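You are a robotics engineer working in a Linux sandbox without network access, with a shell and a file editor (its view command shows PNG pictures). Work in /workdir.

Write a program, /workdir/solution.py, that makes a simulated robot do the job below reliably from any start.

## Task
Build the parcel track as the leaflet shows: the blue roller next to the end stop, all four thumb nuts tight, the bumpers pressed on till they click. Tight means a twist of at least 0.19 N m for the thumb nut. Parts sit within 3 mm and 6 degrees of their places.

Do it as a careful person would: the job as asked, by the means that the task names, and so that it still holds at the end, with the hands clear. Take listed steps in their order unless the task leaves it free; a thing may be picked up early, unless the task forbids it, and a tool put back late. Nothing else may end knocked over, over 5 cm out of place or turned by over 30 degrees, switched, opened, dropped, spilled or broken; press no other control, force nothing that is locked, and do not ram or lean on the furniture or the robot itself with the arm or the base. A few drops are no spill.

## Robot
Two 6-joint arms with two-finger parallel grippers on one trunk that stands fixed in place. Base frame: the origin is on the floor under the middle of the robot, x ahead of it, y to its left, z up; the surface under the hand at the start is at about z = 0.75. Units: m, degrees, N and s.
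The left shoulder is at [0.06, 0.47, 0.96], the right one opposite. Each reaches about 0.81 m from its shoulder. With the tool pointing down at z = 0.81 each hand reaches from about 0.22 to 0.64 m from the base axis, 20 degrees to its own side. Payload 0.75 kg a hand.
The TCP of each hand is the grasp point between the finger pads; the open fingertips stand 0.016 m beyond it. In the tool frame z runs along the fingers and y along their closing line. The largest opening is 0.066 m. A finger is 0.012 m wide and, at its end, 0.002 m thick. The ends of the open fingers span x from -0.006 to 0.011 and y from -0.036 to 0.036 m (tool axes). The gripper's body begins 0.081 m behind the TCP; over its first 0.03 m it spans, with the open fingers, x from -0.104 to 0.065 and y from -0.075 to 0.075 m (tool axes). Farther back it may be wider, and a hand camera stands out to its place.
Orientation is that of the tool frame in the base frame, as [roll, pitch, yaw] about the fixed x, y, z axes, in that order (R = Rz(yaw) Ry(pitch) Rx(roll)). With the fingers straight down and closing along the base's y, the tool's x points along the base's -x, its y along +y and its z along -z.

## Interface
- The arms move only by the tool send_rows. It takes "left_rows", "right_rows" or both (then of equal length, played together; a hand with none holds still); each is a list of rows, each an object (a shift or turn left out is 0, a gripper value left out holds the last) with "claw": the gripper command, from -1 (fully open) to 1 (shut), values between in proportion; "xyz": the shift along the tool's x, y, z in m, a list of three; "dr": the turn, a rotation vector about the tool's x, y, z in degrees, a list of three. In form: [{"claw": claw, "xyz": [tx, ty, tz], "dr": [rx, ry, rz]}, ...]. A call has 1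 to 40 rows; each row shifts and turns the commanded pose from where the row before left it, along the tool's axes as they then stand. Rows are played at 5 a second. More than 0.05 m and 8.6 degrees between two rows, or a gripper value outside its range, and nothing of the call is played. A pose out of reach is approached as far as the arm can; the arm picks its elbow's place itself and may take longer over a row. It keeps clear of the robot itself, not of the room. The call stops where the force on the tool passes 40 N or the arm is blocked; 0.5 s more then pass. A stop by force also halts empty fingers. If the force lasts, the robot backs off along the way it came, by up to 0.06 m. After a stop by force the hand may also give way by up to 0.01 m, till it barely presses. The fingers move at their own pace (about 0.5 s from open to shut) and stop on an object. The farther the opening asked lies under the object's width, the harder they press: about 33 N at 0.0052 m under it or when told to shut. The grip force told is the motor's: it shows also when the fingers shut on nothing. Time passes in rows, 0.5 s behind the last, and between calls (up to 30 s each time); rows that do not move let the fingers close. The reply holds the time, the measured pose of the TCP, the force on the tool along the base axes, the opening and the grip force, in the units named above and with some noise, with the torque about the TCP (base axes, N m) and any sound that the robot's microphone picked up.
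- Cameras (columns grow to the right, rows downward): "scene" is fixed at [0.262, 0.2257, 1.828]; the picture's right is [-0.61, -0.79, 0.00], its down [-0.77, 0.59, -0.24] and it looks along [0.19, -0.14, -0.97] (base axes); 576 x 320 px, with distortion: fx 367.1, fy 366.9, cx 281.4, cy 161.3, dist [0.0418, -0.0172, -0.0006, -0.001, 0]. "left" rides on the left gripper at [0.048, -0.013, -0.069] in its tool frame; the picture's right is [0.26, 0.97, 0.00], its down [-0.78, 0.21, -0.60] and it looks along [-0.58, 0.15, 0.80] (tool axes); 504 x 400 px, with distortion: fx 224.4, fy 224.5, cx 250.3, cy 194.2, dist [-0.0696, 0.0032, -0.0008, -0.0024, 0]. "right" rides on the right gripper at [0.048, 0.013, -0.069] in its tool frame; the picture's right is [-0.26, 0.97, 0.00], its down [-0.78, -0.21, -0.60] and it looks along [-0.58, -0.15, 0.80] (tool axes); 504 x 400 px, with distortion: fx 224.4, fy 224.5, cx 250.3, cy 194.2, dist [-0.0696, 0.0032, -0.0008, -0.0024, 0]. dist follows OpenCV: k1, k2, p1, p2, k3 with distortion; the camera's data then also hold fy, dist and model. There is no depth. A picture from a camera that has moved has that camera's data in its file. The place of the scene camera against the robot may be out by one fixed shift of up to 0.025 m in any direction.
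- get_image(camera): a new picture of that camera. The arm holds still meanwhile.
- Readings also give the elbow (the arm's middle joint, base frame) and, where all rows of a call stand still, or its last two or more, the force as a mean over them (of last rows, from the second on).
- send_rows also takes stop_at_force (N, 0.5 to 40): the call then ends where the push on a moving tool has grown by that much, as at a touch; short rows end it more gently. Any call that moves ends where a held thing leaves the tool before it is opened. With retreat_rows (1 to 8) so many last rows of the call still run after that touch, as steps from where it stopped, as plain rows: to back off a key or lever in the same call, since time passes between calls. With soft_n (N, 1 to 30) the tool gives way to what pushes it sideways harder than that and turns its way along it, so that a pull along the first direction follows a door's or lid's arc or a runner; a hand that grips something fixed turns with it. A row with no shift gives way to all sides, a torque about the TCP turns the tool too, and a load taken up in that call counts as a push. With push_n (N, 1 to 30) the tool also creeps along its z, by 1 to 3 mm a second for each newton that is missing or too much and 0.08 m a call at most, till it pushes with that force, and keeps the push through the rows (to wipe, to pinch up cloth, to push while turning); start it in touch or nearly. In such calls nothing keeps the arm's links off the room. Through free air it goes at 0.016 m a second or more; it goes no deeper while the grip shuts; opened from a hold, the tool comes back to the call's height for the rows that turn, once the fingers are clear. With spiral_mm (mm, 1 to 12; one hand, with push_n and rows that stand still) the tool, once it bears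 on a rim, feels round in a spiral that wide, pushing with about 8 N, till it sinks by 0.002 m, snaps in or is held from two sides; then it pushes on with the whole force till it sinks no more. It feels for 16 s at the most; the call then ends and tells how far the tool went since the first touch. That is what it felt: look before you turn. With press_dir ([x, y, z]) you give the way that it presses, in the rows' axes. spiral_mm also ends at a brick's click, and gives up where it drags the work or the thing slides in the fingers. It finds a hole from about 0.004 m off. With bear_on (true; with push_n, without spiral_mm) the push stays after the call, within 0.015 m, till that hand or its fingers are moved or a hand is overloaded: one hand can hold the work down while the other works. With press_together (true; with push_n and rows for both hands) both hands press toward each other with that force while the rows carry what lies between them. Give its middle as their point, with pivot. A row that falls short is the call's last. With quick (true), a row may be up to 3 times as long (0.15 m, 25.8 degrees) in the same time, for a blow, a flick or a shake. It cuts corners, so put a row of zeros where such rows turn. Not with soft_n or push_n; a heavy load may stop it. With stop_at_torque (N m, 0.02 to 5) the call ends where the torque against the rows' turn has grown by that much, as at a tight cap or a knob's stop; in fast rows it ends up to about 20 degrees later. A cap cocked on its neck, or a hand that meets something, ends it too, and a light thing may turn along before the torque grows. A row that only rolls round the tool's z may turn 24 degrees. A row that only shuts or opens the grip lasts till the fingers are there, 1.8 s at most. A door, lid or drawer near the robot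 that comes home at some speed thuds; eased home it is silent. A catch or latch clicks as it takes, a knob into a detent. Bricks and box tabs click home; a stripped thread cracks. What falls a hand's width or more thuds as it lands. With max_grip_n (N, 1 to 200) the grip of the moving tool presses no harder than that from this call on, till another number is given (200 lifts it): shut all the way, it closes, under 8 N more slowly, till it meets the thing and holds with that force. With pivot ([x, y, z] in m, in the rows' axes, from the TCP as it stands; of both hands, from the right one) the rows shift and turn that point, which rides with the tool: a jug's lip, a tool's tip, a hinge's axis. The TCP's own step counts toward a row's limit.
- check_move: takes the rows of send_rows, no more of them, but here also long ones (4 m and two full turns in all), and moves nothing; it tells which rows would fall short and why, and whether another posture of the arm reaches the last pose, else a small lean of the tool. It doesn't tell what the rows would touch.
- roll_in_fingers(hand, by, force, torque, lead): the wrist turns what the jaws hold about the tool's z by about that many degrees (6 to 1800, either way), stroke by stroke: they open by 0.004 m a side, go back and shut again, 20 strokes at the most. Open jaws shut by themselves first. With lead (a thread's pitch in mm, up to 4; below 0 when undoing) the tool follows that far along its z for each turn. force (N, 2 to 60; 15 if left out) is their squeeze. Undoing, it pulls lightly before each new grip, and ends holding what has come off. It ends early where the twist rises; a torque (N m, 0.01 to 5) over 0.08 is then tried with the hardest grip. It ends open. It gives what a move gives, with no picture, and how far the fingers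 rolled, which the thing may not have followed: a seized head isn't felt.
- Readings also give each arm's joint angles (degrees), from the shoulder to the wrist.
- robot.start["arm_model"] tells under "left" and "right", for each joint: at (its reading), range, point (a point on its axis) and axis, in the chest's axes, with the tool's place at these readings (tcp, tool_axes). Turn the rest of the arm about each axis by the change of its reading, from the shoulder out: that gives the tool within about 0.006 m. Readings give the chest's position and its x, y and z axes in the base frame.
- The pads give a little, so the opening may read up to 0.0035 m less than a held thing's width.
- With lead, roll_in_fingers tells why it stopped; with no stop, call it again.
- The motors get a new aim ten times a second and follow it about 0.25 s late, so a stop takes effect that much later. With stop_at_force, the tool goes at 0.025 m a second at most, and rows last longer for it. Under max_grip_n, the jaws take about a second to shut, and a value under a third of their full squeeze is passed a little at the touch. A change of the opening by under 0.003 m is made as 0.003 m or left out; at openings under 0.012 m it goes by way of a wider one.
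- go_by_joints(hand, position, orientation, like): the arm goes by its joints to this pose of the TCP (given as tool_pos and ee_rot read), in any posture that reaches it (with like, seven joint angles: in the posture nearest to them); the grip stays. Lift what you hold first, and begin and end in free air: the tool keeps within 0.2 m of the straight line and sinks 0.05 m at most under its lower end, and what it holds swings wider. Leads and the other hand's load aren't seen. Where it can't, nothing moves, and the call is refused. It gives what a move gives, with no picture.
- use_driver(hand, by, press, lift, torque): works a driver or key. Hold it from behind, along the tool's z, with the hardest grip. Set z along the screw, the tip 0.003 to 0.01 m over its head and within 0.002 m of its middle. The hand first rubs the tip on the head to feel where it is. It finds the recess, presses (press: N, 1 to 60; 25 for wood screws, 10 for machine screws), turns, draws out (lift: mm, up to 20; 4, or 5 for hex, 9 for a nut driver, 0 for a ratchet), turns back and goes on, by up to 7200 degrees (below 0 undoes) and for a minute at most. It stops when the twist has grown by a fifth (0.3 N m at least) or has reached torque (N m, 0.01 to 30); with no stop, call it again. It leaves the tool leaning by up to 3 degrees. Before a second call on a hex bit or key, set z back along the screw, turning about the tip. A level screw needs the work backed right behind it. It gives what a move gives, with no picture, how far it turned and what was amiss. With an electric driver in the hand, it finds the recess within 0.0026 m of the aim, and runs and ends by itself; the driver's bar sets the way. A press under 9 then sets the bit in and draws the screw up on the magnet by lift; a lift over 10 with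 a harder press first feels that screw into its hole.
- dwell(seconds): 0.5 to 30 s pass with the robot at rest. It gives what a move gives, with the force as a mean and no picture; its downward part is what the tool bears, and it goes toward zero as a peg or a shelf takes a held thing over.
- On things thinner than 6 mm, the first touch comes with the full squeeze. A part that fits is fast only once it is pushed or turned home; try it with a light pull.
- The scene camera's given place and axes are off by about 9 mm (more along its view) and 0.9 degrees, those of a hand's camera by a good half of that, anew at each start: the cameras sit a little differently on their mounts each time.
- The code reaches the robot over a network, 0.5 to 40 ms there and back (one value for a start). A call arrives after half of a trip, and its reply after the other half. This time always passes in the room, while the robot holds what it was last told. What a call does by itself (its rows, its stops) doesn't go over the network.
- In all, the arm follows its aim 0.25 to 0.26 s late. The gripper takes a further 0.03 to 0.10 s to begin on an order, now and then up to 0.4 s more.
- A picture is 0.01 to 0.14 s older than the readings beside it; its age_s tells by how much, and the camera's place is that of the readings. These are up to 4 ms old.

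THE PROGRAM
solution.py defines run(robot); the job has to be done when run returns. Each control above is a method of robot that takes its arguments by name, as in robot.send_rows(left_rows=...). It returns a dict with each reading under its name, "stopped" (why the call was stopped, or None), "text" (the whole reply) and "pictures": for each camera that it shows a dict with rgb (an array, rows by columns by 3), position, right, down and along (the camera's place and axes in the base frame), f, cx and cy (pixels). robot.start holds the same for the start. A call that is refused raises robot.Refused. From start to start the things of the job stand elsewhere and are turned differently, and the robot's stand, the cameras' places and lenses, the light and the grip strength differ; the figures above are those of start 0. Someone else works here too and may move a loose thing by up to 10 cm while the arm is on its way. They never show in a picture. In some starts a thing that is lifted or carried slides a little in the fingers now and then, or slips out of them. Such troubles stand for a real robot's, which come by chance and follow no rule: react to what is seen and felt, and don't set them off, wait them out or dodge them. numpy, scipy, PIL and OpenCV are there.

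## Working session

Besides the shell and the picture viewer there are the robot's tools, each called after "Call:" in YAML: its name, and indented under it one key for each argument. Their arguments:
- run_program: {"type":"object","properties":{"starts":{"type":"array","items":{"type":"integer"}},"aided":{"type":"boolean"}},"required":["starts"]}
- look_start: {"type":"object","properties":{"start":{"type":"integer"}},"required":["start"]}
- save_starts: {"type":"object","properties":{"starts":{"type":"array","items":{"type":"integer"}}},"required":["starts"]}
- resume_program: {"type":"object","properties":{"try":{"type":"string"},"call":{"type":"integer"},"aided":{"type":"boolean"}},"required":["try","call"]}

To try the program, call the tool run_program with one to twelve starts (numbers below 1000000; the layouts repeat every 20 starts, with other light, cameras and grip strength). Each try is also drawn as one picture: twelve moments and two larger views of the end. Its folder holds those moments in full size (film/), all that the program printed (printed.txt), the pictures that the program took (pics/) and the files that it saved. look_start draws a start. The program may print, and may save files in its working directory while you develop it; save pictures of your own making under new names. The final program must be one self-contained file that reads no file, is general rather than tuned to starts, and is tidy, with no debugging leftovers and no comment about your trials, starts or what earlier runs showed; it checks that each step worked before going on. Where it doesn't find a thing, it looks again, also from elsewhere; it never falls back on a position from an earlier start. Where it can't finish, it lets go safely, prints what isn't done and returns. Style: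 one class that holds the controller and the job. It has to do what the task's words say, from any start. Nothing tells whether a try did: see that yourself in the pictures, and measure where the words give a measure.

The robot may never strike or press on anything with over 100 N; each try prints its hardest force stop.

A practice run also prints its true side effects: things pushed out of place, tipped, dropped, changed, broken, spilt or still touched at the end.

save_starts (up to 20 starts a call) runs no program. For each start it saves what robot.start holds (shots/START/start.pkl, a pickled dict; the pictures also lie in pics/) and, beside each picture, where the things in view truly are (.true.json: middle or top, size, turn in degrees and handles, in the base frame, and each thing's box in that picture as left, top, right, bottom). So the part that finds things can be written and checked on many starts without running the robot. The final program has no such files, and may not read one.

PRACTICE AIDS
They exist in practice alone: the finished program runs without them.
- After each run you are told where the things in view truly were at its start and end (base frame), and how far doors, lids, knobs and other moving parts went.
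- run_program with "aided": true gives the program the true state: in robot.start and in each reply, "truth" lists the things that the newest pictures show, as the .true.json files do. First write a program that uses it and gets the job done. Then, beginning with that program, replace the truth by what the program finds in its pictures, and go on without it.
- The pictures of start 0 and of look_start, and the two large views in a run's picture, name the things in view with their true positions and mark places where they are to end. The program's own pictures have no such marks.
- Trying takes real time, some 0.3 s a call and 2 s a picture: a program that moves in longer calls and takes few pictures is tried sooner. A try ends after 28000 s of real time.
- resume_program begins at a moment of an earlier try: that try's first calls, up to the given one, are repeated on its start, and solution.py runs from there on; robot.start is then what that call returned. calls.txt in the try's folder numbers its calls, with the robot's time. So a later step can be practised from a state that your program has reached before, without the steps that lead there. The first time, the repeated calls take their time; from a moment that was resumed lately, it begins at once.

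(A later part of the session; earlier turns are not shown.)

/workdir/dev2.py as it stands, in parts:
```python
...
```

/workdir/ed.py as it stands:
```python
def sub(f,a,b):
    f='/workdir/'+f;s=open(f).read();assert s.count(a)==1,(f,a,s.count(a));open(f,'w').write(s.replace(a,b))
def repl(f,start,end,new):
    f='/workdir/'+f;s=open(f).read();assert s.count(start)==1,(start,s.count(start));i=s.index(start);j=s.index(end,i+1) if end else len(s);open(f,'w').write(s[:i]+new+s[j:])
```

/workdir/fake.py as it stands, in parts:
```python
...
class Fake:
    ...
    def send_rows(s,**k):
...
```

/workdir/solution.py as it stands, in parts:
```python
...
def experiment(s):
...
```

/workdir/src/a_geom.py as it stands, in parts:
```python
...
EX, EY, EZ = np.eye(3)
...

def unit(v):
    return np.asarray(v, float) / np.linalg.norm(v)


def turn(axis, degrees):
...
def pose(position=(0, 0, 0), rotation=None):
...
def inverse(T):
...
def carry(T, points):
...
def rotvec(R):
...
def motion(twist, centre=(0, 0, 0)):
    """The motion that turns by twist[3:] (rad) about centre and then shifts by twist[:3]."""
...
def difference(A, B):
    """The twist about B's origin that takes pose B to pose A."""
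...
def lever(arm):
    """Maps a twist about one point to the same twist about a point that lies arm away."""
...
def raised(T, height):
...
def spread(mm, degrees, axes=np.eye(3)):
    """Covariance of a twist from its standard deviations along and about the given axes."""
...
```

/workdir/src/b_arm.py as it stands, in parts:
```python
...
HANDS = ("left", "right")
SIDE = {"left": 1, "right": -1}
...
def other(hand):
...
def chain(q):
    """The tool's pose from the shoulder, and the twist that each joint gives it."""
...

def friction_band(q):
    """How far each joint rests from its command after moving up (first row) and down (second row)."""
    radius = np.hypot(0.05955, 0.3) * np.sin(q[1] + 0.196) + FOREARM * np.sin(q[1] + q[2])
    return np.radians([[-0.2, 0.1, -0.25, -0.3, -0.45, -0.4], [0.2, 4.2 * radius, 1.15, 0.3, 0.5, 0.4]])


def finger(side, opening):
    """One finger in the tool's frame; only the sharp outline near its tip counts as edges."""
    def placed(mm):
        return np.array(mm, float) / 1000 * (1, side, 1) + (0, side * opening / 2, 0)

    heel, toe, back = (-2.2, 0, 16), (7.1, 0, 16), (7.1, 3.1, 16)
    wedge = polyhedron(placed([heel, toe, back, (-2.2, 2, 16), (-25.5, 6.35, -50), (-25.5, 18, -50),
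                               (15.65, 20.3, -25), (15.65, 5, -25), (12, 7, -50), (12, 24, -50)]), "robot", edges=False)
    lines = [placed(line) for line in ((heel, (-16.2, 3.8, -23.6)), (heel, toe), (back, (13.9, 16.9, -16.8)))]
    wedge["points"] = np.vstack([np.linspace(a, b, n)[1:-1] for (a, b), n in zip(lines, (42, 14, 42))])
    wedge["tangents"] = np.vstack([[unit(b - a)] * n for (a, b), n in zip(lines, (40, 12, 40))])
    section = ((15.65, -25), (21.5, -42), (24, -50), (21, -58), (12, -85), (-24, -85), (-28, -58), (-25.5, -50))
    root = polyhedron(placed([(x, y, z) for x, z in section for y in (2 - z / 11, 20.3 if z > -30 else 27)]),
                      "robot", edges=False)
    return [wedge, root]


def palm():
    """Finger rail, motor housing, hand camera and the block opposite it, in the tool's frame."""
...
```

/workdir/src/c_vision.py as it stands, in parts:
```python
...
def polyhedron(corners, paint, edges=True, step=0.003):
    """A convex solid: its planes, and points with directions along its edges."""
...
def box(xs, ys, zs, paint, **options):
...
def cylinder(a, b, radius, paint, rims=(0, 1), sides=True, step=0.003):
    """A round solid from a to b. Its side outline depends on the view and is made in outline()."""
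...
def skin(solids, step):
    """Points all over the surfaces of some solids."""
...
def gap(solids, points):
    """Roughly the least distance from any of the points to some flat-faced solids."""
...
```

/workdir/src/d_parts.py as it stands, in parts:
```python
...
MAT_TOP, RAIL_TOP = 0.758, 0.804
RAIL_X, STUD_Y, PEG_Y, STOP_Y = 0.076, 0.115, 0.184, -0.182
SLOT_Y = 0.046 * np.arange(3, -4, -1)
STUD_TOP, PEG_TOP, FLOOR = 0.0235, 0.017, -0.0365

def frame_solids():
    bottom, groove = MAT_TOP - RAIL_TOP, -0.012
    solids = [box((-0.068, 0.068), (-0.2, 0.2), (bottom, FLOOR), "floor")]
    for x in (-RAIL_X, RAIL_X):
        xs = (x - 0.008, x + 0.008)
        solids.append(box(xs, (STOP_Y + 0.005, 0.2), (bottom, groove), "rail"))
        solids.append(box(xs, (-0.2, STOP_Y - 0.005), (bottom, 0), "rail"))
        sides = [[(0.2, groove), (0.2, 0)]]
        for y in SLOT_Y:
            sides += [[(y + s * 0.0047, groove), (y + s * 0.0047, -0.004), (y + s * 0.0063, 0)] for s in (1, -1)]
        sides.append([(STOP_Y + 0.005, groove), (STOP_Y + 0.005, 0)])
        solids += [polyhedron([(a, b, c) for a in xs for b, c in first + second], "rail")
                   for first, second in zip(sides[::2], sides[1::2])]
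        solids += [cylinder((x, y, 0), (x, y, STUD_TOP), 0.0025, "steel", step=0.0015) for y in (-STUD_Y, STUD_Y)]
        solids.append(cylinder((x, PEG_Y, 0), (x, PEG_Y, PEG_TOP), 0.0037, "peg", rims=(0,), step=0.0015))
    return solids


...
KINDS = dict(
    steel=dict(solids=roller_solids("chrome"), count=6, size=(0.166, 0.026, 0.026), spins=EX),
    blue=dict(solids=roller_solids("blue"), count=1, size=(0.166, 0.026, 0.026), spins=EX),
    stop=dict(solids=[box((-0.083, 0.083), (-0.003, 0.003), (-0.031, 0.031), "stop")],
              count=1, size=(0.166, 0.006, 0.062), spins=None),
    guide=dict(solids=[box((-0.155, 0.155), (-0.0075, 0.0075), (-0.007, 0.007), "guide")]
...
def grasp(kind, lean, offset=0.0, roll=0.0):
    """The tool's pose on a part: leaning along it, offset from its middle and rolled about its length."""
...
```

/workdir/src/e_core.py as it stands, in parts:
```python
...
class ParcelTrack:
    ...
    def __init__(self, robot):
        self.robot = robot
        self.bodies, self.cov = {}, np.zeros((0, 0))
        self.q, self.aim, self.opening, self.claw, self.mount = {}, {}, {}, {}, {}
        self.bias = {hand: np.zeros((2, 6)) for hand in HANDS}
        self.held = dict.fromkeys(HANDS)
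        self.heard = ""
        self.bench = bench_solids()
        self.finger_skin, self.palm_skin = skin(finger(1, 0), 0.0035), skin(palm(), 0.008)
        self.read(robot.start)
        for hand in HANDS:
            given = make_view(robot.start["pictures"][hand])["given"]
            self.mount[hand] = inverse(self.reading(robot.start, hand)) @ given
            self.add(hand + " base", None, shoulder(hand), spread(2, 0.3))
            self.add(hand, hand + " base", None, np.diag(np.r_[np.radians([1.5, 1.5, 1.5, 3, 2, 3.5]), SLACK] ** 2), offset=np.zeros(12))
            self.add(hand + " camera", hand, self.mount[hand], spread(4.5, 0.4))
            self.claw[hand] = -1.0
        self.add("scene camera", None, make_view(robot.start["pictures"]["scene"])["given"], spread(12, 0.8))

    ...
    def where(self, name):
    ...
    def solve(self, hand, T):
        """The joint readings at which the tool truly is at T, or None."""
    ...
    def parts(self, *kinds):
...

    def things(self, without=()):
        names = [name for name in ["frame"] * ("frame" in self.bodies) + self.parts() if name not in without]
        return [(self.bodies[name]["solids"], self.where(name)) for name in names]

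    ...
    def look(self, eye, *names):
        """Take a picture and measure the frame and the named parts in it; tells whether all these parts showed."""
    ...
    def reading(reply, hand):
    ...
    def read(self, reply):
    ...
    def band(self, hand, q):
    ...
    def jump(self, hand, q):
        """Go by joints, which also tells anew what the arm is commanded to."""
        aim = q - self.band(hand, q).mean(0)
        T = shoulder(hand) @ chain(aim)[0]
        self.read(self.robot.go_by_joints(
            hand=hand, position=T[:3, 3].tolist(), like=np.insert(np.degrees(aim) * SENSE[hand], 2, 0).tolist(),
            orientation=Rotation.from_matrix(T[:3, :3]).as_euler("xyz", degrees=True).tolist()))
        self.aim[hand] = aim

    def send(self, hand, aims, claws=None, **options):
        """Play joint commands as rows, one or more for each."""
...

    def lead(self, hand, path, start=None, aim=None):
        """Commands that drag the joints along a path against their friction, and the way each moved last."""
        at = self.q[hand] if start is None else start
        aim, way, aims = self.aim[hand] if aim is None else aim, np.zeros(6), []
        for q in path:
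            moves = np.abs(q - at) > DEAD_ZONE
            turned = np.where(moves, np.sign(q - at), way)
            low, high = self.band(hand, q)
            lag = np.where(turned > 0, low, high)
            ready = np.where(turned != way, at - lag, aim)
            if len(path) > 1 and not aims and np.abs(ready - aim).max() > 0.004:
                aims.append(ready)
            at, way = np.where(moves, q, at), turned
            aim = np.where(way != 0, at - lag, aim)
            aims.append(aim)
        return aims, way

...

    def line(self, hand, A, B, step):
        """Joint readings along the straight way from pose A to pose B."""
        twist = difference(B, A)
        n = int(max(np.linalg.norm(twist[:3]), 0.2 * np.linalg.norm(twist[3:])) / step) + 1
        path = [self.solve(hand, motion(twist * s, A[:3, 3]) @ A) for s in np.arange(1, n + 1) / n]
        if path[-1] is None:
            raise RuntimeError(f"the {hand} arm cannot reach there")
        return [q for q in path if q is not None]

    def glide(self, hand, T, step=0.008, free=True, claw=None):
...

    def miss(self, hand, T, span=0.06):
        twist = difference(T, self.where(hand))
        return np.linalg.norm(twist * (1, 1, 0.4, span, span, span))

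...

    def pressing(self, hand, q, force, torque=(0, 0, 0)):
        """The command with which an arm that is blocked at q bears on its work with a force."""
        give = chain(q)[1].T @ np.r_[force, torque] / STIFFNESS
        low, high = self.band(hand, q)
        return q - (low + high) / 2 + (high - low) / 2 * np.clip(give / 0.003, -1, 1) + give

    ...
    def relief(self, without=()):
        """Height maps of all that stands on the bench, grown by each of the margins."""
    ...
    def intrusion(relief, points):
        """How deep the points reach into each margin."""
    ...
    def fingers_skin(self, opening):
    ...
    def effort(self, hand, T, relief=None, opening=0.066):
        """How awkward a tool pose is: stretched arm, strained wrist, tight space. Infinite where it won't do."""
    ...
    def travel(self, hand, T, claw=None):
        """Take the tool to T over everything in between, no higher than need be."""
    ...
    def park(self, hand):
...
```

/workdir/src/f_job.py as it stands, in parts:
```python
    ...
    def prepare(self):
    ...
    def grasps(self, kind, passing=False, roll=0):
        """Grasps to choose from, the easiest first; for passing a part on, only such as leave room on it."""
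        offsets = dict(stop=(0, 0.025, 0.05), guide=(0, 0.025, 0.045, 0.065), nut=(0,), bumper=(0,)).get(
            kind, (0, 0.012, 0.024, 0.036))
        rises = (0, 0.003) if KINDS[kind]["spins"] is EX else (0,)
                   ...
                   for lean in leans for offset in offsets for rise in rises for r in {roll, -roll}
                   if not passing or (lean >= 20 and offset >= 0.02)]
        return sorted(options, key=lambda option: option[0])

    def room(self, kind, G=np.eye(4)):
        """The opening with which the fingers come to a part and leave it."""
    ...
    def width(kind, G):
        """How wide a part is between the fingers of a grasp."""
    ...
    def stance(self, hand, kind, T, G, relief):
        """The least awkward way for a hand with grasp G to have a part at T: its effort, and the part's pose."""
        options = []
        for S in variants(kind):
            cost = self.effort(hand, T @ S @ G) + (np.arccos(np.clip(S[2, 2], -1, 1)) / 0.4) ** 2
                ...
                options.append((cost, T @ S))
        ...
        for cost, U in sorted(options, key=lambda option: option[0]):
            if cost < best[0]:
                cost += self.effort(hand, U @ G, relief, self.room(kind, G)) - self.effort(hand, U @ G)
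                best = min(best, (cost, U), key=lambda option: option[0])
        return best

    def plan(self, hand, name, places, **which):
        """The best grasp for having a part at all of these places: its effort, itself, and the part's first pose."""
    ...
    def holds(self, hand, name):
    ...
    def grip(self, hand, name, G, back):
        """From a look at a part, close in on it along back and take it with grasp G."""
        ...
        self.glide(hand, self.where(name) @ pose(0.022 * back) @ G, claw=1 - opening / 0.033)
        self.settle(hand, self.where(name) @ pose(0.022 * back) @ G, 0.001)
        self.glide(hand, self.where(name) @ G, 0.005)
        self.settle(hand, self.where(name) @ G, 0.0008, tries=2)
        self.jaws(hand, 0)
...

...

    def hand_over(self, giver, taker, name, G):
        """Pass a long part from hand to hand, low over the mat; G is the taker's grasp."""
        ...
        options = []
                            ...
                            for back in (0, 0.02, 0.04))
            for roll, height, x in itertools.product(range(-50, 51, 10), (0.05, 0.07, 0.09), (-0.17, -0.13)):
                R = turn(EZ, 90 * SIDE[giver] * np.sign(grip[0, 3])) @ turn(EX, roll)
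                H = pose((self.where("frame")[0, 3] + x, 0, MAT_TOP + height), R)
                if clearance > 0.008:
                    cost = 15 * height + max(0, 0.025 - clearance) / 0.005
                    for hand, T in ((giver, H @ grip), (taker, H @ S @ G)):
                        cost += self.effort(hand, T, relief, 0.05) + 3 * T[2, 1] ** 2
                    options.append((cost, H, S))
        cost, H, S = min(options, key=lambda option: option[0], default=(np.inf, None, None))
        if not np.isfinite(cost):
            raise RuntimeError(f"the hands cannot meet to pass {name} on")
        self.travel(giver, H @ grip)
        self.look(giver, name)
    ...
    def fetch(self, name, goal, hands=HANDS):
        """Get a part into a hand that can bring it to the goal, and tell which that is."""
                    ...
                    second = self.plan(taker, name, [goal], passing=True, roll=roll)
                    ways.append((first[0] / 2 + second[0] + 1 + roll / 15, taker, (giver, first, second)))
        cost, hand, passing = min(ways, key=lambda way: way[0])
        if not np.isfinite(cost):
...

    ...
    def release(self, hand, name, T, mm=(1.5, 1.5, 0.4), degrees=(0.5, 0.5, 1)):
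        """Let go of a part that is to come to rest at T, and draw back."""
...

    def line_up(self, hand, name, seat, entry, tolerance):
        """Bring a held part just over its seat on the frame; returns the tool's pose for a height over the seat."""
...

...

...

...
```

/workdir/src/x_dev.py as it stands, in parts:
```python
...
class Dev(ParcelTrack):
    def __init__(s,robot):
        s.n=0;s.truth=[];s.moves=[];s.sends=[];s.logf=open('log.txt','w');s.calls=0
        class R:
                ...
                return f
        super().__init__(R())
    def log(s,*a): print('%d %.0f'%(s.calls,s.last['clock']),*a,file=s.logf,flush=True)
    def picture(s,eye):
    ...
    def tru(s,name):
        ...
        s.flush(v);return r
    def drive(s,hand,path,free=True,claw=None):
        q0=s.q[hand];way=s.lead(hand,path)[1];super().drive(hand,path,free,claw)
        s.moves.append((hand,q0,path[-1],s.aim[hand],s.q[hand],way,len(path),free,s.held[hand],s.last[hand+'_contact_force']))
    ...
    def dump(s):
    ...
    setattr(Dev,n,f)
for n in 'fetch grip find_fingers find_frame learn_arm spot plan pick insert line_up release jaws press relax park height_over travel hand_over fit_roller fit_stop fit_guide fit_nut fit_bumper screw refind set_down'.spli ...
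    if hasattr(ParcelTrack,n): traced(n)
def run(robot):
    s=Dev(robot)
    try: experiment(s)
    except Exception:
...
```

```bash
cd /workdir && cat > p1.py <<'E'
from ed import *
repl('src/b_arm.py','def friction_band(q):','def finger(', '''def friction_band(q):
    """How far each joint rests from its command after it has risen (first row) and fallen (second row)."""
    load = -chain(q)[1][2]
    return np.radians([(-0.11, -0.4, -0.3, -0.15, -0.13, -0.12) + load * (0, 1.45, 1.5, 4.5, 1.5, 0),
                       (0.14, 0.15, 0.0, 0.08, 0.12, 0.1) + load * (0, 3.5, 2.6, 4.5, 1.5, 0)])


''')
sub('src/d_parts.py','STUD_TOP, PEG_TOP, FLOOR = 0.0235, 0.017, -0.0365','STUD_TOP, PEG_TOP, FLOOR, STOP_DEPTH = 0.0235, 0.017, -0.0365, 0.026')
repl('src/d_parts.py','    for x in (-RAIL_X, RAIL_X):','        solids += [cylinder((x, y, 0)','''    for x in (-RAIL_X, RAIL_X):
        xs = (x - 0.008, x + 0.008)
        sides = [[(0.2, groove), (0.2, 0)]]
        for y in SLOT_Y:
            sides += [[(y + s * 0.0047, groove), (y + s * 0.0047, -0.004), (y + s * 0.0063, 0)] for s in (1, -1)]
        sides += [[(STOP_Y + s * 0.0036, groove), (STOP_Y + s * 0.0036, -0.003), (STOP_Y + s * 0.0055, 0)]
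                  for s in (1, -1)] + [[(-0.2, groove), (-0.2, 0)]]
        solids += [polyhedron([(a, b, c) for a in xs for b, c in first + second], "rail")
                   for first, second in zip(sides[::2], sides[1::2])]
        solids += [box(xs, (-0.2, 0.2), (bottom, -STOP_DEPTH), "rail"),
                   box(xs, (STOP_Y + 0.0036, 0.2), (-STOP_DEPTH, groove), "rail"),
                   box(xs, (-0.2, STOP_Y - 0.0036), (-STOP_DEPTH, groove), "rail"),
                   box(np.sign(x) * np.array([0.0845, 0.087]), (STOP_Y - 0.012, STOP_Y + 0.012), (bottom, 0), "rail")]
''')
f='src/e_core.py'
sub(f,'self.q, self.aim, self.opening, self.claw, self.mount = {}, {}, {}, {}, {}','self.q, self.aim, self.command, self.opening, self.claw, self.mount = {}, {}, {}, {}, {}, {}')
repl(f,'        self.aim[hand] = aim\n\n    def send','    def lead(','''        self.believe(hand, aim)

    def believe(self, hand, aim):
        self.aim[hand], self.command[hand] = aim, chain(aim)[0]

    def send(self, hand, aims, claws=None, **options):
        """Play joint commands as rows, one or more for each, rounded as the robot rounds them."""
        rows, aim, T = [], self.aim[hand], self.command[hand]
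        for goal, claw in zip(aims, claws or [None] * len(aims)):
            whole = difference(chain(goal)[0], chain(aim)[0])
            n = int(max(np.linalg.norm(whole[:3]) / 0.044, np.linalg.norm(whole[3:]) / 0.14)) + 1
            self.claw[hand] = float(self.claw[hand] if claw is None else claw)
            for aim in np.linspace(aim, goal, n + 1)[1:]:
                step = inverse(T) @ chain(aim)[0] if np.abs(whole).max() > 1e-9 else np.eye(4)
                xyz, dr = np.round(step[:3, 3], 4), np.round(np.degrees(rotvec(step[:3, :3])), 2)
                T = T @ motion(np.r_[xyz, np.radians(dr)])
                rows.append(dict(xyz=xyz.tolist(), dr=dr.tolist(), claw=self.claw[hand]))
        for first in range(0, len(rows), 40):
            self.read(self.robot.send_rows(**{hand + "_rows": rows[first:first + 40]}, **options))
            if self.last["stopped"]:
                self.believe(hand, self.q[hand] - self.band(hand, self.q[hand]).mean(0))
                raise RuntimeError(f"the {hand} arm was stopped: {self.last['stopped']}")
        self.aim[hand], self.command[hand] = aim, T

''')
repl(f,'    def drive(','    def line(','''    def drive(self, hand, path, free=True, claw=None, again=True):
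        """Follow a path of joint readings. In free air, a small miss tells the friction, and a large one that
        the robot has cut a command short."""
        aims, way = self.lead(hand, path)
        self.send(hand, aims + aims[-1:], [claw] * (len(aims) + 1))
        miss = self.q[hand] - path[-1]
        if free and np.linalg.norm(chain(path[-1])[1] @ miss * (1, 1, 0.6, 0.25, 0.25, 0.25)) > 0.009:
            self.believe(hand, self.aim[hand] + miss)
            if again:
                self.drive(hand, list(np.linspace(self.q[hand], path[-1], 6)[1:]), again=False)
        elif free:
            self.bias[hand] += miss * (way != 0) * np.where(way > 0, [[0.3], [0.12]], [[0.12], [0.3]])
            self.bias[hand] = np.clip(self.bias[hand], -0.03, 0.03)

''')
repl(f,'    def miss(','    def pressing(','''    def miss(self, hand, T):
        """How far the fingers, or the ends of what they hold, are from where they would be with the tool at T."""
        points, name = 0.03 * np.array([EX, -EX, EY, -EY]), self.held[hand]
        if name:
            points = carry(self.bodies[name]["pose"], self.ends(name))
        return np.linalg.norm((carry(T, points) - carry(self.where(hand), points)) * (1, 1, 0.3), axis=1).max()

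    def settle(self, hand, T, tolerance=0.0012, tries=5):
        """Correct the tool's pose till it is at T."""
        for _ in range(tries):
            if self.miss(hand, T) > tolerance:
                self.glide(hand, T, 0.005)

''')
sub(f,'''    def things(self''','''    def ends(self, name):
        """The two points of a part, in its own axes, at which it meets the frame."""
        return np.outer((-1, 1), EX) * min(STUD_Y, KINDS[self.bodies[name]["kind"]]["size"][0] / 2)

    def things(self''')
f='src/f_job.py'
sub(f,'self.settle(hand, self.where(name) @ pose(0.022 * back) @ G, 0.001)','self.settle(hand, self.where(name) @ pose(0.022 * back) @ G, 0.0015)')
sub(f,'self.settle(hand, self.where(name) @ G, 0.0008, tries=2)','self.settle(hand, self.where(name) @ G, 0.0012, 3)')
repl(f,'    def line_up(',None,'''    def line_up(self, hand, name, seat, entry):
        """Bring a held part just over its seat; returns the tool's pose for a shift of the part from that seat."""
        body = self.bodies[name]
        U = self.stance(hand, body["kind"], self.where("frame") @ seat, inverse(body["pose"]), self.relief())[1]
        if U is None:
            raise RuntimeError(f"the {hand} hand cannot bring {name} to its place")
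        turned = inverse(self.where("frame")) @ U

        def over(height, aside=(0, 0)):
            return self.where("frame") @ pose((*aside, height)) @ turned @ inverse(body["pose"])

        self.travel(hand, over(entry + 0.016))
        for _ in range(3):
            self.watch(hand, name)
            if self.miss(hand, over(entry + 0.005)) < 0.002:
                break
            self.glide(hand, over(entry + 0.005), 0.005)
            self.settle(hand, over(entry + 0.005))
        return over

    def watch(self, hand, name, touched=False):
        """Look how a held part sits in the fingers; a touch may have turned it in them."""
        if not self.holds(hand, name):
            raise RuntimeError(f"{name} has slipped out of the {hand} hand")
        body = self.bodies[name]
        if touched:
            swing = lever(body["pose"][:3, 3] - (0, 0, 0.011))
            self.cov[body["span"], body["span"]] += swing @ spread((0.3, 0, 0.3), (0, 2, 0)) @ swing.T
        return self.look(hand, name)

    def height_over(self, name, seat):
        """How far the higher end of a part is over its seat."""
        ends = carry(inverse(self.where("frame")) @ self.where(name), self.ends(name))
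        return ends[:, 2].max() - seat[2, 3]

    def thread(self, hand, name, seat, entry, depth):
        """Start a held part into its seat. Where it lands on the rim, lift it and try a little aside."""
        over = self.line_up(hand, name, seat, entry)
        for attempt in range(14):
            aside = 0.0006 * np.sqrt(attempt) * np.array([np.cos(2.4 * attempt), np.sin(2.4 * attempt)])
            self.settle(hand, over(entry + 0.004, aside))
            self.glide(hand, over(entry - depth - 0.004, aside), 0.004, free=False)
            self.watch(hand, name, touched=True)
            if self.height_over(name, seat) < entry - depth:
                return over
            self.glide(hand, over(entry + 0.008), 0.005)
        raise RuntimeError(f"{name} does not go into its place")

    def insert(self, hand, name, seat, entry, drop=0.0):
        """Put a held part into its seat, letting go of it drop over that."""
        over = self.thread(hand, name, seat, entry, 0.005)
        self.glide(hand, over(drop - 0.001), 0.003, free=False)
        self.release(hand, name, self.where("frame") @ seat, (1.5, 1.5, 2), (1.5, 1.5, 1))
        return self.look(hand, name)
''')
f='src/x_dev.py'
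sub(f,'def drive(s,hand,path,free=True,claw=None):','def drive(s,hand,path,free=True,claw=None,again=True):')
sub(f,'super().drive(hand,path,free,claw)','super().drive(hand,path,free,claw,again)')
sub(f,"    def __init__(s,robot):\n","    def __init__(s,robot,state=None):\n")
sub(f,"        super().__init__(R())\n","""        if state: s.__dict__.update(state);s.robot=R();s.moves=[];s.sends=[]
        else: super().__init__(R())
    def checkpoint(s,tag):
        d={k:v for k,v in s.__dict__.items() if k not in('robot','logf','moves','sends','raw')};d['last']={k:v for k,v in s.last.items() if k!='pictures'}
        pickle.dump(d,open('ck_%s.pkl'%tag,'wb'));s.log('CHECKPOINT',tag)
    def believe(s,hand,aim):
        if hand in s.aim: s.log('  BELIEVE',hand,np.round(np.degrees(aim-s.aim[hand]),1))
        super().believe(hand,aim)
""")
sub(f,"    s=Dev(robot)\n","    import base64,zlib\n    s=Dev(robot,pickle.loads(zlib.decompress(base64.b64decode(STATE))) if 'STATE' in globals() else None)\n")
sub(f,"insert line_up","insert thread line_up")
E
python3 p1.py; cat > mk.sh <<'E'
#!/bin/bash
# mk.sh experiment.py [checkpoint.pkl]
cd /workdir; cat src/a_geom.py src/c_vision.py src/b_arm.py src/d_parts.py src/e_core.py src/f_job.py src/g_*.py src/x_dev.py $1 > solution.py 2>/dev/null
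[ -n "$2" ] && python3 -c "
import base64,zlib,pickle,sys
b=open('$2','rb').read();print('\nSTATE=%r'%base64.b64encode(zlib.compress(b)).decode());print('resume at call',pickle.loads(b)['calls'],file=sys.stderr)" >> solution.py
python3 -c "import ast;ast.parse(open('solution.py').read())"
E
cat fake.py | head -60
```

```text
# offline smoke test: kinematic robot, start pictures
import pickle,os,sys
exec(open('/workdir/solution.py').read())
from dev2 import truth
class Fake:
    Refused=Exception
    def __init__(s,n):
        s.start=pickle.load(open(f'/workdir/shots/{n}/start.pkl','rb'));s.d=dict(s.start);s.T={h:ParcelTrack.reading(s.start,h) for h in HANDS};s.t=0
    def rep(s):
        for h in HANDS:
            a=joints_for(inverse(shoulder(h))@s.T[h]);q=a+friction_band(a).mean(0);T=shoulder(h)@chain(q)[0]
            s.d[h+'_tool_pos']=T[:3,3];s.d[h+'_ee_rot']=Rotation.from_matrix(T[:3,:3]).as_euler('xyz',degrees=True);s.d[h+'_joint angles']=np.insert(np.degrees(q)*SENSE[h],2,0)
        s.d['clock']=s.t;return dict(s.d)
    def go_by_joints(s,hand,position,orientation,like): s.T[hand]=pose(position,Rotation.from_euler('xyz',orientation,degrees=True).as_matrix());return s.rep()
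    def send_rows(s,**k):
        for h in HANDS:
            for r in k.get(h+'_rows',[]):
                assert np.linalg.norm(r['xyz'])<.05 and np.linalg.norm(r['dr'])<8.6
                s.T[h]=s.T[h]@pose(r['xyz'],Rotation.from_rotvec(r['dr'],degrees=True).as_matrix());s.d[h+'_opening']=.033*(1-r['claw']);s.t+=.2
        s.t+=.5;return s.rep()
    def get_image(s,camera): return s.start
def setup(n,F=None):
    os.makedirs('/tmp/fk',exist_ok=True);os.chdir('/tmp/fk');s=Dev(Fake(n));th,F0=truth(n);F=F0 if F is None else np.r_[F,RAIL_TOP]
    for h in HANDS: s.jump(h,s.solve(h,s.home(h)))
    s.add('frame',None,pose(F),spread(1,.1),solids=frame_solids())
    for k,c,y in th: s.enter(k,pose(c+F-F0,turn(EZ,y+(0 if k=='guide' else 90))))
    return s
if __name__=='__main__':
    s=setup(int(sys.argv[1]));s.look=lambda *a:True;s.holds=lambda *a:True;s.prepare=lambda:None;s.height_over=lambda *a:0;s.picture=lambda e:None
    t=time.time();experiment(s);print(time.time()-t,s.robot.start['clock'],s.last['clock'],s.calls)
```

```bash
cd /workdir && cat > p2.py <<'E'
from ed import *
f='src/f_job.py'
sub(f,'''            for roll, height, x in itertools.product(range(-50, 51, 10), (0.05, 0.07, 0.09), (-0.17, -0.13)):
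                R = turn(EZ, 90 * SIDE[giver] * np.sign(grip[0, 3])) @ turn(EX, roll)
                H = pose((self.where("frame")[0, 3] + x, 0, MAT_TOP + height), R)
                if clearance > 0.008:
                    cost = 15 * height + max(0, 0.025 - clearance) / 0.005
                    for hand, T in ((giver, H @ grip), (taker, H @ S @ G)):
                        cost += self.effort(hand, T, relief, 0.05) + 3 * T[2, 1] ** 2
                    options.append((cost, H, S))
''','''            for roll, height, x in itertools.product(range(-50, 51, 10), (0.05, 0.07, 0.09), (0.13, 0.17, 0.22)):
                R = turn(EZ, 90 * SIDE[giver] * np.sign(grip[0, 3])) @ turn(EX, roll)
                H = pose((self.where("frame")[0, 3] - x, 0, MAT_TOP + height), R)
                cost = 15 * height + max(0, 0.025 - clearance) / 0.005 + (0 if clearance > 0.008 else np.inf)
                for hand, T in ((giver, H @ grip), (taker, H @ S @ G)):
                    if cost < min(options, key=lambda option: option[0], default=[np.inf])[0]:
                        cost += self.effort(hand, T, relief, 0.05) + 3 * T[2, 1] ** 2
                    else:
                        cost = np.inf
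                options.append((cost, H, S))
''')
sub(f,'''        options = []
        for spin in''','''        best = (np.inf, None, None)
        for spin in''')
sub(f,'''                    if cost < min(options, key=lambda option: option[0], default=[np.inf])[0]:
                        cost += self.effort(hand, T, relief, 0.05) + 3 * T[2, 1] ** 2
                    else:
                        cost = np.inf
                options.append((cost, H, S))
        cost, H, S = min(options, key=lambda option: option[0], default=(np.inf, None, None))
''','''                    if cost < best[0]:
                        cost += self.effort(hand, T, relief, 0.05) + 3 * T[2, 1] ** 2
                if cost < best[0]:
                    best = (cost, H, S)
        cost, H, S = best
''')
sub(f,'''    def line_up(self, hand, name, seat, entry):''','''    def line_up(self, hand, name, seat, entry, U=None):''')
sub(f,'''        U = self.stance(hand, body["kind"], self.where("frame") @ seat, inverse(body["pose"]), self.relief())[1]
        if U is None:''','''        if U is None:
            U = self.stance(hand, body["kind"], self.where("frame") @ seat, inverse(body["pose"]), self.relief())[1]
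        if U is None:''')
E
python3 p2.py
cat > src/g_nuts.py <<'E'

    # ------------------------------------------------------------ nuts and bumpers

    def arc(self, hand, centre, G, relief):
        """The first and last heading of the longest clockwise stroke that grasp G can make about an upright axis."""
        costs = [self.effort(hand, pose(centre, turn(EZ, -a)) @ G, relief, self.room("nut")) for a in range(0, 360, 10)]
        runs = [(steps - 0.3 * np.mean(part), -10 * first, -10 * (first + steps))
                for first in range(36) for steps in range(16)
                for part in [np.take(costs, range(first, first + steps + 1), mode="wrap")] if part.max() < 6]
        return max(runs, default=(-np.inf, 0, 0))

    def swing(self, hand, centre, G, first, last, sink=0.0, free=True):
        """Take the tool round an upright axis from one heading to another, sinking meanwhile."""
        steps = np.linspace(0, 1, int(abs(last - first) / 7) + 2)[1:]
        path = [self.solve(hand, pose(centre - s * sink * EZ, turn(EZ, first + s * (last - first))) @ G) for s in steps]
        if any(q is None for q in path):
            raise RuntimeError(f"the {hand} arm cannot make the stroke")
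        self.drive(hand, path, free)

    def twist(self, hand):
        """The clockwise twist about the upright that the hand exerts, from the load on its last joint."""
        along = self.reading(self.last, hand)[:3, 2]
        return along @ self.last[hand + "_torque"] / along[2]
E
cat > e7.py <<'E'
def experiment(s):
    s.prepare();s.dump();s.checkpoint('prep')
    F=s.where('frame')
    def do(n,se,entry,up=0):
        h=s.fetch(n,F@raised(se,up));s.insert(h,n,se,entry,up);s.log('TRUTH',s.tru(n),'est',np.round((inverse(s.where('frame'))@s.where(n))[:3,3]*1e3,1))
    do(s.parts('stop')[0],pose((0,STOP_Y,0.031-STOP_DEPTH)),STOP_DEPTH);s.checkpoint('stop')
    gs=sorted(s.parts('guide'),key=lambda n:-s.where(n)[0,3])
    do(gs[0],pose((RAIL_X,0,.007),turn(EZ,90)),STUD_TOP,.014);s.checkpoint('g1')
    do(gs[1],pose((-RAIL_X,0,.007),turn(EZ,90)),STUD_TOP,.004)
    for h in HANDS: s.park(h)
    s.picture('scene');s.checkpoint('g2')
E
./mk.sh e7.py; sed -i 's/s.picture=lambda e:None/s.picture=lambda e:None;s.checkpoint=lambda t:0/' fake.py; for n in 7 13 11; do python3 fake.py $n 2>&1 | tail -2; done
```

```text
1.1047587394714355 0.0 82.30000000000048 51
  File "<string>", line 1211, in hand_over
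RuntimeError: the hands cannot meet to pass guide 1 on
  File "<string>", line 1278, in line_up
RuntimeError: the right hand cannot bring guide 1 to its place
```

```bash
cd /workdir && for n in 13 11 0; do python3 fake.py $n >/dev/null 2>&1; echo "== $n"; grep -A1 -E "plan (left|right) guide 1" /tmp/fk/log.txt | grep -E "plan" | cut -c1-150; done
```

```text
== 13
27 36 > plan left guide 1
27 36 > plan right guide 1
27 36 > plan left guide 1
27 36   plan 1.8 grasp [-26.   0.  13.] tool z [ 0.   -0.34 -0.94] q [-38.  49.  71. -21.  50.  64.]
27 36 > plan right guide 1
27 36 > plan right guide 1
27 36 > plan right guide 1
27 36   plan 2.9 grasp [-28.   0.  13.] tool z [-0.    0.5  -0.87] q [ 44.  60.  52.  28.  51. -61.]
27 36 > plan left guide 1
27 36 > plan left guide 1
27 36   plan 3.6 grasp [-25.  -6.   6.] tool z [ 0.64 -0.34 -0.69] q [-33.  63.  41.   7.  29.  61.]
== 11
23 32 > plan left guide 1
23 32 > plan right guide 1
23 32 > plan left guide 1
23 32   plan 2.2 grasp [-28.   0.  13.] tool z [ 0.   -0.5  -0.87] q [-44.  60.  52. -28.  51.  61.]
23 32 > plan right guide 1
23 32 > plan right guide 1
23 32   plan 4.2 grasp [-45.   6.   6.] tool z [ 0.64  0.34 -0.69] q [ 33.  63.  41.  -7.  29. -61.]
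23 32 > plan right guide 1
23 32   plan 1.8 grasp [-26.   0.  13.] tool z [-0.    0.34 -0.94] q [ 38.  49.  71.  21.  50. -64.]
23 32 > plan left guide 1
23 32 > plan left guide 1
== 0
22 31 > plan left guide 1
22 31 > plan right guide 1
22 31 > plan left guide 1
22 31   plan 1.8 grasp [-26.   0.  13.] tool z [ 0.   -0.34 -0.94] q [-42.  42.  84. -22.  42.  63.]
22 31 > plan right guide 1
22 31 > plan right guide 1
22 31   plan 5.5 grasp [-47.   6.   6.] tool z [ 0.59  0.5  -0.63] q [ 40.  67.  35.  -0.  27. -62.]
22 31 > plan right guide 1
22 31   plan 1.8 grasp [-26.   0.  13.] tool z [-0.    0.34 -0.94] q [ 50.  56.  57.  16.  53. -48.]
22 31 > plan left guide 1
22 31 > plan left guide 1
22 31   plan 4.4 grasp [-25.  -6.   6.] tool z [ 0.64 -0.34 -0.69] q [-36.  52.  64.  17.  19.  49.]
```

```bash
cd /workdir && cat > p3.py <<'E'
from ed import *
f='src/f_job.py'
sub(f,'if not passing or (lean >= 20 and offset >= 0.02)]','if not passing or (lean >= 20 and offset >= offsets[2])]')
sub(f,'''        over = self.thread(hand, name, seat, entry, 0.005)
        self.glide(hand, over(drop - 0.001), 0.003, free=False)''','''        over = self.thread(hand, name, raised(seat, drop), entry - drop, 0.005)
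        self.glide(hand, over(-0.001), 0.003, free=False)''')
E
python3 p3.py; ./mk.sh e7.py; for n in 0 1 2 4 5 6 7 8 10 13; do echo "== $n" $(python3 fake.py $n 2>&1 | tail -1) $(grep -c hand_over /tmp/fk/log.txt); done
```

```text
== 0 1.7337276935577393 0.0 110.5000000000008 59 1
== 1 1.8211252689361572 0.0 162.6999999999996 85 1
== 2 1.8210654258728027 0.0 159.69999999999965 83 1
== 4 RuntimeError: the hands cannot meet to pass guide 1 on 1
== 5 1.8222696781158447 0.0 194.69999999999823 109 1
== 6 1.359893560409546 0.0 107.10000000000072 67 0
== 7 1.0641143321990967 0.0 82.30000000000048 51 0
== 8 RuntimeError: the hands cannot meet to pass guide 1 on 1
== 10 1.118241310119629 0.0 100.80000000000067 62 0
== 13 1.6130046844482422 0.0 117.00000000000085 66 1
```

```bash
cd /workdir && for n in 4 8; do python3 fake.py $n >/dev/null 2>&1; echo "== $n"; grep -A1 -E "plan (left|right) guide 1|hand_over" /tmp/fk/log.txt | grep -E "plan|hand_over" | cut -c1-150; done
```

```text
== 4
28 35 > plan left guide 1
28 35   plan 11.3 grasp [-70.   0.  12.] tool z [ 0.   -0.64 -0.77] q [-41.  37. 105. -73.  30. 112.]
28 35 > plan right guide 1
28 35   plan 11.6 grasp [-70.   0.  12.] tool z [-0.    0.64 -0.77] q [  41.   37.  105.   73.   30. -112.]
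28 35 > plan left guide 1
28 35   plan 3.3 grasp [-46.   0.  13.] tool z [ 0.   -0.34 -0.94] q [-49.  40.  89. -21.  38.  57.]
28 35 > plan right guide 1
28 35   plan 8.1 grasp [-52.   0.  11.] tool z [ 0.    0.77 -0.64] q [ 28.  67.  34.  50.  62. -81.]
28 35 > plan right guide 1
28 35   plan 4.7 grasp [-45.   6.   6.] tool z [ 0.64  0.34 -0.69] q [ 43.  51.  67. -33.  20. -29.]
28 35 > plan right guide 1
28 35   plan 3.3 grasp [-46.   0.  13.] tool z [-0.    0.34 -0.94] q [ 49.  40.  89.  21.  38. -57.]
28 35 > plan left guide 1
28 35   plan 5.6 grasp [-50.   0.  12.] tool z [-0.   -0.64 -0.77] q [-28.  66.  30. -38.  67.  72.]
28 35 > plan left guide 1
28 35   plan 5.3 grasp [-45.  -6.   6.] tool z [ 0.64 -0.34 -0.69] q [-41.  48.  72.  34.  17.  28.]
33 47 > hand_over right left guide 1
== 8
26 33 > plan left guide 1
26 33 > plan right guide 1
26 33   plan 7.8 grasp [-68.   0.  13.] tool z [-0.    0.5  -0.87] q [ 39.  32. 108.  52.  30. -95.]
26 33 > plan left guide 1
26 33   plan 3.3 grasp [-46.   0.  13.] tool z [ 0.   -0.34 -0.94] q [-52.  46.  76. -18.  43.  49.]
26 33 > plan right guide 1
26 33   plan 4.2 grasp [-50.   0.  12.] tool z [ 0.    0.64 -0.77] q [ 26.  60.  42.  40.  64. -78.]
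26 33 > plan right guide 1
26 33 > plan right guide 1
26 33   plan 3.4 grasp [-46.   0.  13.] tool z [-0.    0.34 -0.94] q [ 44.  35.  99.  25.  35. -65.]
26 33 > plan left guide 1
26 33 > plan left guide 1
26 33   plan 3.9 grasp [-45.  -6.   6.] tool z [ 0.64 -0.34 -0.69] q [-45.  55.  57.  30.  25.  30.]
40 60 > hand_over left right guide 1
```

```bash
cd /workdir && cat > p4.py <<'E'
from ed import *
f='src/f_job.py'
repl(f,'    def hand_over(','        self.travel(giver, H @ grip)','''    def meeting(self, giver, name, grip, G):
        """Where a long part can pass from grasp grip to the other hand's grasp G: the effort, the part's pose,
        and the turn between the two hands' ideas of its axes."""
        kind, relief, best = self.bodies[name]["kind"], self.relief([name]), (np.inf, None, None)
        facing = turn(EZ, 180 * (G[0, 3] * grip[0, 3] > 0))
        cloud = np.vstack([self.fingers_skin(0.066), self.fingers_skin(self.room(kind, G)), self.palm_skin])
        gripper = finger(1, self.width(kind, grip)) + finger(-1, self.width(kind, grip)) + palm()
        spins = []
        for spin in range(-80, 81, 10) if KINDS[kind]["spins"] is EX else [0]:
            S = pose(rotation=facing @ turn(EX, spin))
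            clearance = min(gap(gripper, carry(inverse(grip) @ S @ G @ pose((0, 0, -back)), cloud))
                            for back in (0, 0.02, 0.04))
            spins += [(max(0, 0.025 - clearance) / 0.005, S)] * int(clearance > 0.008)
        surface = skin(KINDS[kind]["solids"], 0.008)
        for yaw, y, height, x, roll in itertools.product((0, -20, 20), (0, -0.07, 0.07), (0.05, 0.07, 0.09),
                                                         (0.13, 0.17, 0.22), range(-50, 51, 10)):
            R = turn(EZ, yaw + 90 * SIDE[giver] * np.sign(grip[0, 3])) @ turn(EX, roll)
            H = pose((self.where("frame")[0, 3] - x, y, MAT_TOP + height), R)
            base = 15 * height + abs(yaw) / 30 + abs(y) * 7 + 3 * (H @ grip)[2, 1] ** 2
            if base < best[0] and not self.intrusion(relief, carry(H, surface)).any():
                base += self.effort(giver, H @ grip, relief, 0.05)
                for cost, S in spins:
                    cost += base + 3 * (H @ S @ G)[2, 1] ** 2
                    if cost < best[0]:
                        best = min(best, (cost + self.effort(other(giver), H @ S @ G, relief, 0.05), H, S),
                                   key=cheapest)
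        return best

    def hand_over(self, giver, taker, name, G):
        """Pass a long part from hand to hand, low over the mat; G is the taker's grasp."""
        body = self.bodies[name]
        grip = inverse(body["pose"])
        cost, H, S = self.meeting(giver, name, grip, G)
        if H is None:
            raise RuntimeError(f"the hands cannot meet to pass {name} on")
''')
sub(f,'''                    ways.append((first[0] / 2 + second[0] + 1 + roll / 15, taker, (giver, first, second)))
''','''                    cost = first[0] / 2 + second[0] + roll / 15
                    if cost < min(ways, key=cheapest)[0]:
                        cost += self.meeting(giver, name, first[1], second[1])[0] / 3
                        ways.append((cost, taker, (giver, first, second)))
''')
s=open('/workdir/'+f).read().replace('key=lambda option: option[0]','key=cheapest').replace('key=lambda way: way[0]','key=cheapest');open('/workdir/'+f,'w').write(s)
sub('src/a_geom.py','def unit(v):','''def cheapest(option):
    return option[0]


def unit(v):''')
E
python3 p4.py; ./mk.sh e7.py; for n in 0 1 2 4 5 6 7 8 10 13; do echo "== $n" $(python3 fake.py $n 2>&1 | tail -1) $(grep -c hand_over /tmp/fk/log.txt); done
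```

```text
== 0 2.679962158203125 0.0 137.80000000000052 72 1
== 1 2.4244742393493652 0.0 157.09999999999977 81 1
== 2 2.4762587547302246 0.0 159.69999999999965 83 1
== 4 3.180584192276001 0.0 134.50000000000063 73 1
== 5 RuntimeError: the left arm cannot reach there 1
== 6 1.412430763244629 0.0 107.10000000000072 67 0
== 7 1.0772674083709717 0.0 82.30000000000048 51 0
== 8 1.7188549041748047 0.0 84.1000000000005 51 0
== 10 1.172752857208252 0.0 100.80000000000067 62 0
== 13 2.4072282314300537 0.0 117.00000000000085 66 1
```

Call:
run_program:
  starts: [7,11]
  aided: true

```text
start 7: the program ran to its end; ended at 199 s after 123 calls; force stops 0; side effects: none; picture: runs/014_start7/film.png
truly, at the start (base frame, m): steel roller middle [0.449, 0.295, 0.771], turned 0.0 degrees; steel roller middle [0.245, 0.295, 0.771], turned 0.0 degrees; steel roller middle [0.5, 0.295, 0.771], turned 0.0 degrees; steel roller middle [0.296, 0.295, 0.771], turned 0.0 degrees; steel roller middle [0.551, 0.295, 0.771], turned 0.0 degrees; steel roller middle [0.398, 0.295, 0.771], turned 0.0 degrees; brake roller middle [0.347, 0.295, 0.771], turned 0.0 degrees; end stop middle [0.4, -0.43, 0.789], turned -90.0 degrees; side guide middle [0.322, -0.05, 0.765], turned -90.0 degrees; side guide middle [0.234, -0.07, 0.765], turned -83.0 degrees; entry bumper middle [0.515, -0.3, 0.769], turned -90.0 degrees; thumb nut middle [0.43, -0.3, 0.767], turned -90.0 degrees; thumb nut middle [0.432, -0.385, 0.767], turned 170.0 degrees; entry bumper middle [0.515, -0.362, 0.769], turned -90.0 degrees; thumb nut middle [0.355, -0.3, 0.767], turned -90.0 degrees; thumb nut middle [0.321, -0.382, 0.767], turned 34.0 degrees
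truly, at the end (base frame, m): steel roller middle [0.449, 0.295, 0.771], turned 0.0 degrees; steel roller middle [0.245, 0.295, 0.771], turned 0.0 degrees; steel roller middle [0.5, 0.295, 0.771], turned 0.0 degrees; steel roller middle [0.296, 0.295, 0.771], turned 0.0 degrees; steel roller middle [0.551, 0.295, 0.771], turned 0.0 degrees; steel roller middle [0.398, 0.295, 0.771], turned 0.0 degrees; brake roller middle [0.347, 0.295, 0.771], turned 0.0 degrees; end stop middle [0.46, -0.222, 0.809], turned -90.0 degrees; side guide middle [0.535, -0.039, 0.811], turned -90.0 degrees; side guide middle [0.384, -0.04, 0.811], turned -90.0 degrees; entry bumper middle [0.515, -0.3, 0.769], turned -90.0 degrees; thumb nut middle [0.43, -0.3, 0.767], turned -90.0 degrees; thumb nut middle [0.432, -0.385, 0.767], turned 170.0 degrees; entry bumper middle [0.515, -0.362, 0.769], turned -90.0 degrees; thumb nut middle [0.355, -0.3, 0.767], turned -90.0 degrees; thumb nut middle [0.321, -0.382, 0.767], turned 34.0 degrees

start 11: the program ran to its end; ended at 226 s after 129 calls; force stops 0; side effects: none; picture: runs/014_start11/film.png
truly, at the start (base frame, m): steel roller middle [0.599, 0.295, 0.771], turned 0.0 degrees; steel roller middle [0.395, 0.295, 0.771], turned 0.0 degrees; steel roller middle [0.65, 0.295, 0.771], turned 0.0 degrees; steel roller middle [0.446, 0.295, 0.771], turned 0.0 degrees; steel roller middle [0.701, 0.295, 0.771], turned 0.0 degrees; steel roller middle [0.548, 0.295, 0.771], turned 0.0 degrees; brake roller middle [0.497, 0.295, 0.771], turned 0.0 degrees; end stop middle [0.55, -0.43, 0.789], turned -90.0 degrees; side guide middle [0.472, -0.05, 0.765], turned -90.0 degrees; side guide middle [0.388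, -0.034, 0.765], turned -98.0 degrees; entry bumper middle [0.665, -0.3, 0.769], turned -90.0 degrees; thumb nut middle [0.58, -0.3, 0.767], turned -90.0 degrees; thumb nut middle [0.58, -0.362, 0.767], turned -90.0 degrees; entry bumper middle [0.665, -0.362, 0.769], turned -90.0 degrees; thumb nut middle [0.505, -0.3, 0.767], turned -90.0 degrees; thumb nut middle [0.401, -0.332, 0.767], turned -12.0 degrees
truly, at the end (base frame, m): steel roller middle [0.599, 0.295, 0.771], turned 0.0 degrees; steel roller middle [0.395, 0.295, 0.771], turned 0.0 degrees; steel roller middle [0.65, 0.295, 0.771], turned 0.0 degrees; steel roller middle [0.446, 0.295, 0.771], turned 0.0 degrees; steel roller middle [0.701, 0.295, 0.771], turned 0.0 degrees; steel roller middle [0.548, 0.295, 0.771], turned 0.0 degrees; brake roller middle [0.497, 0.295, 0.771], turned 0.0 degrees; end stop middle [0.61, -0.222, 0.809], turned -90.0 degrees; side guide middle [0.687, -0.04, 0.811], turned -90.0 degrees; side guide middle [0.534, -0.041, 0.811], turned -90.0 degrees; entry bumper middle [0.665, -0.3, 0.769], turned -90.0 degrees; thumb nut middle [0.58, -0.3, 0.767], turned -90.0 degrees; thumb nut middle [0.58, -0.362, 0.767], turned -90.0 degrees; entry bumper middle [0.665, -0.362, 0.769], turned -90.0 degrees; thumb nut middle [0.505, -0.3, 0.767], turned -90.0 degrees; thumb nut middle [0.401, -0.332, 0.767], turned -12.0 degrees
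```

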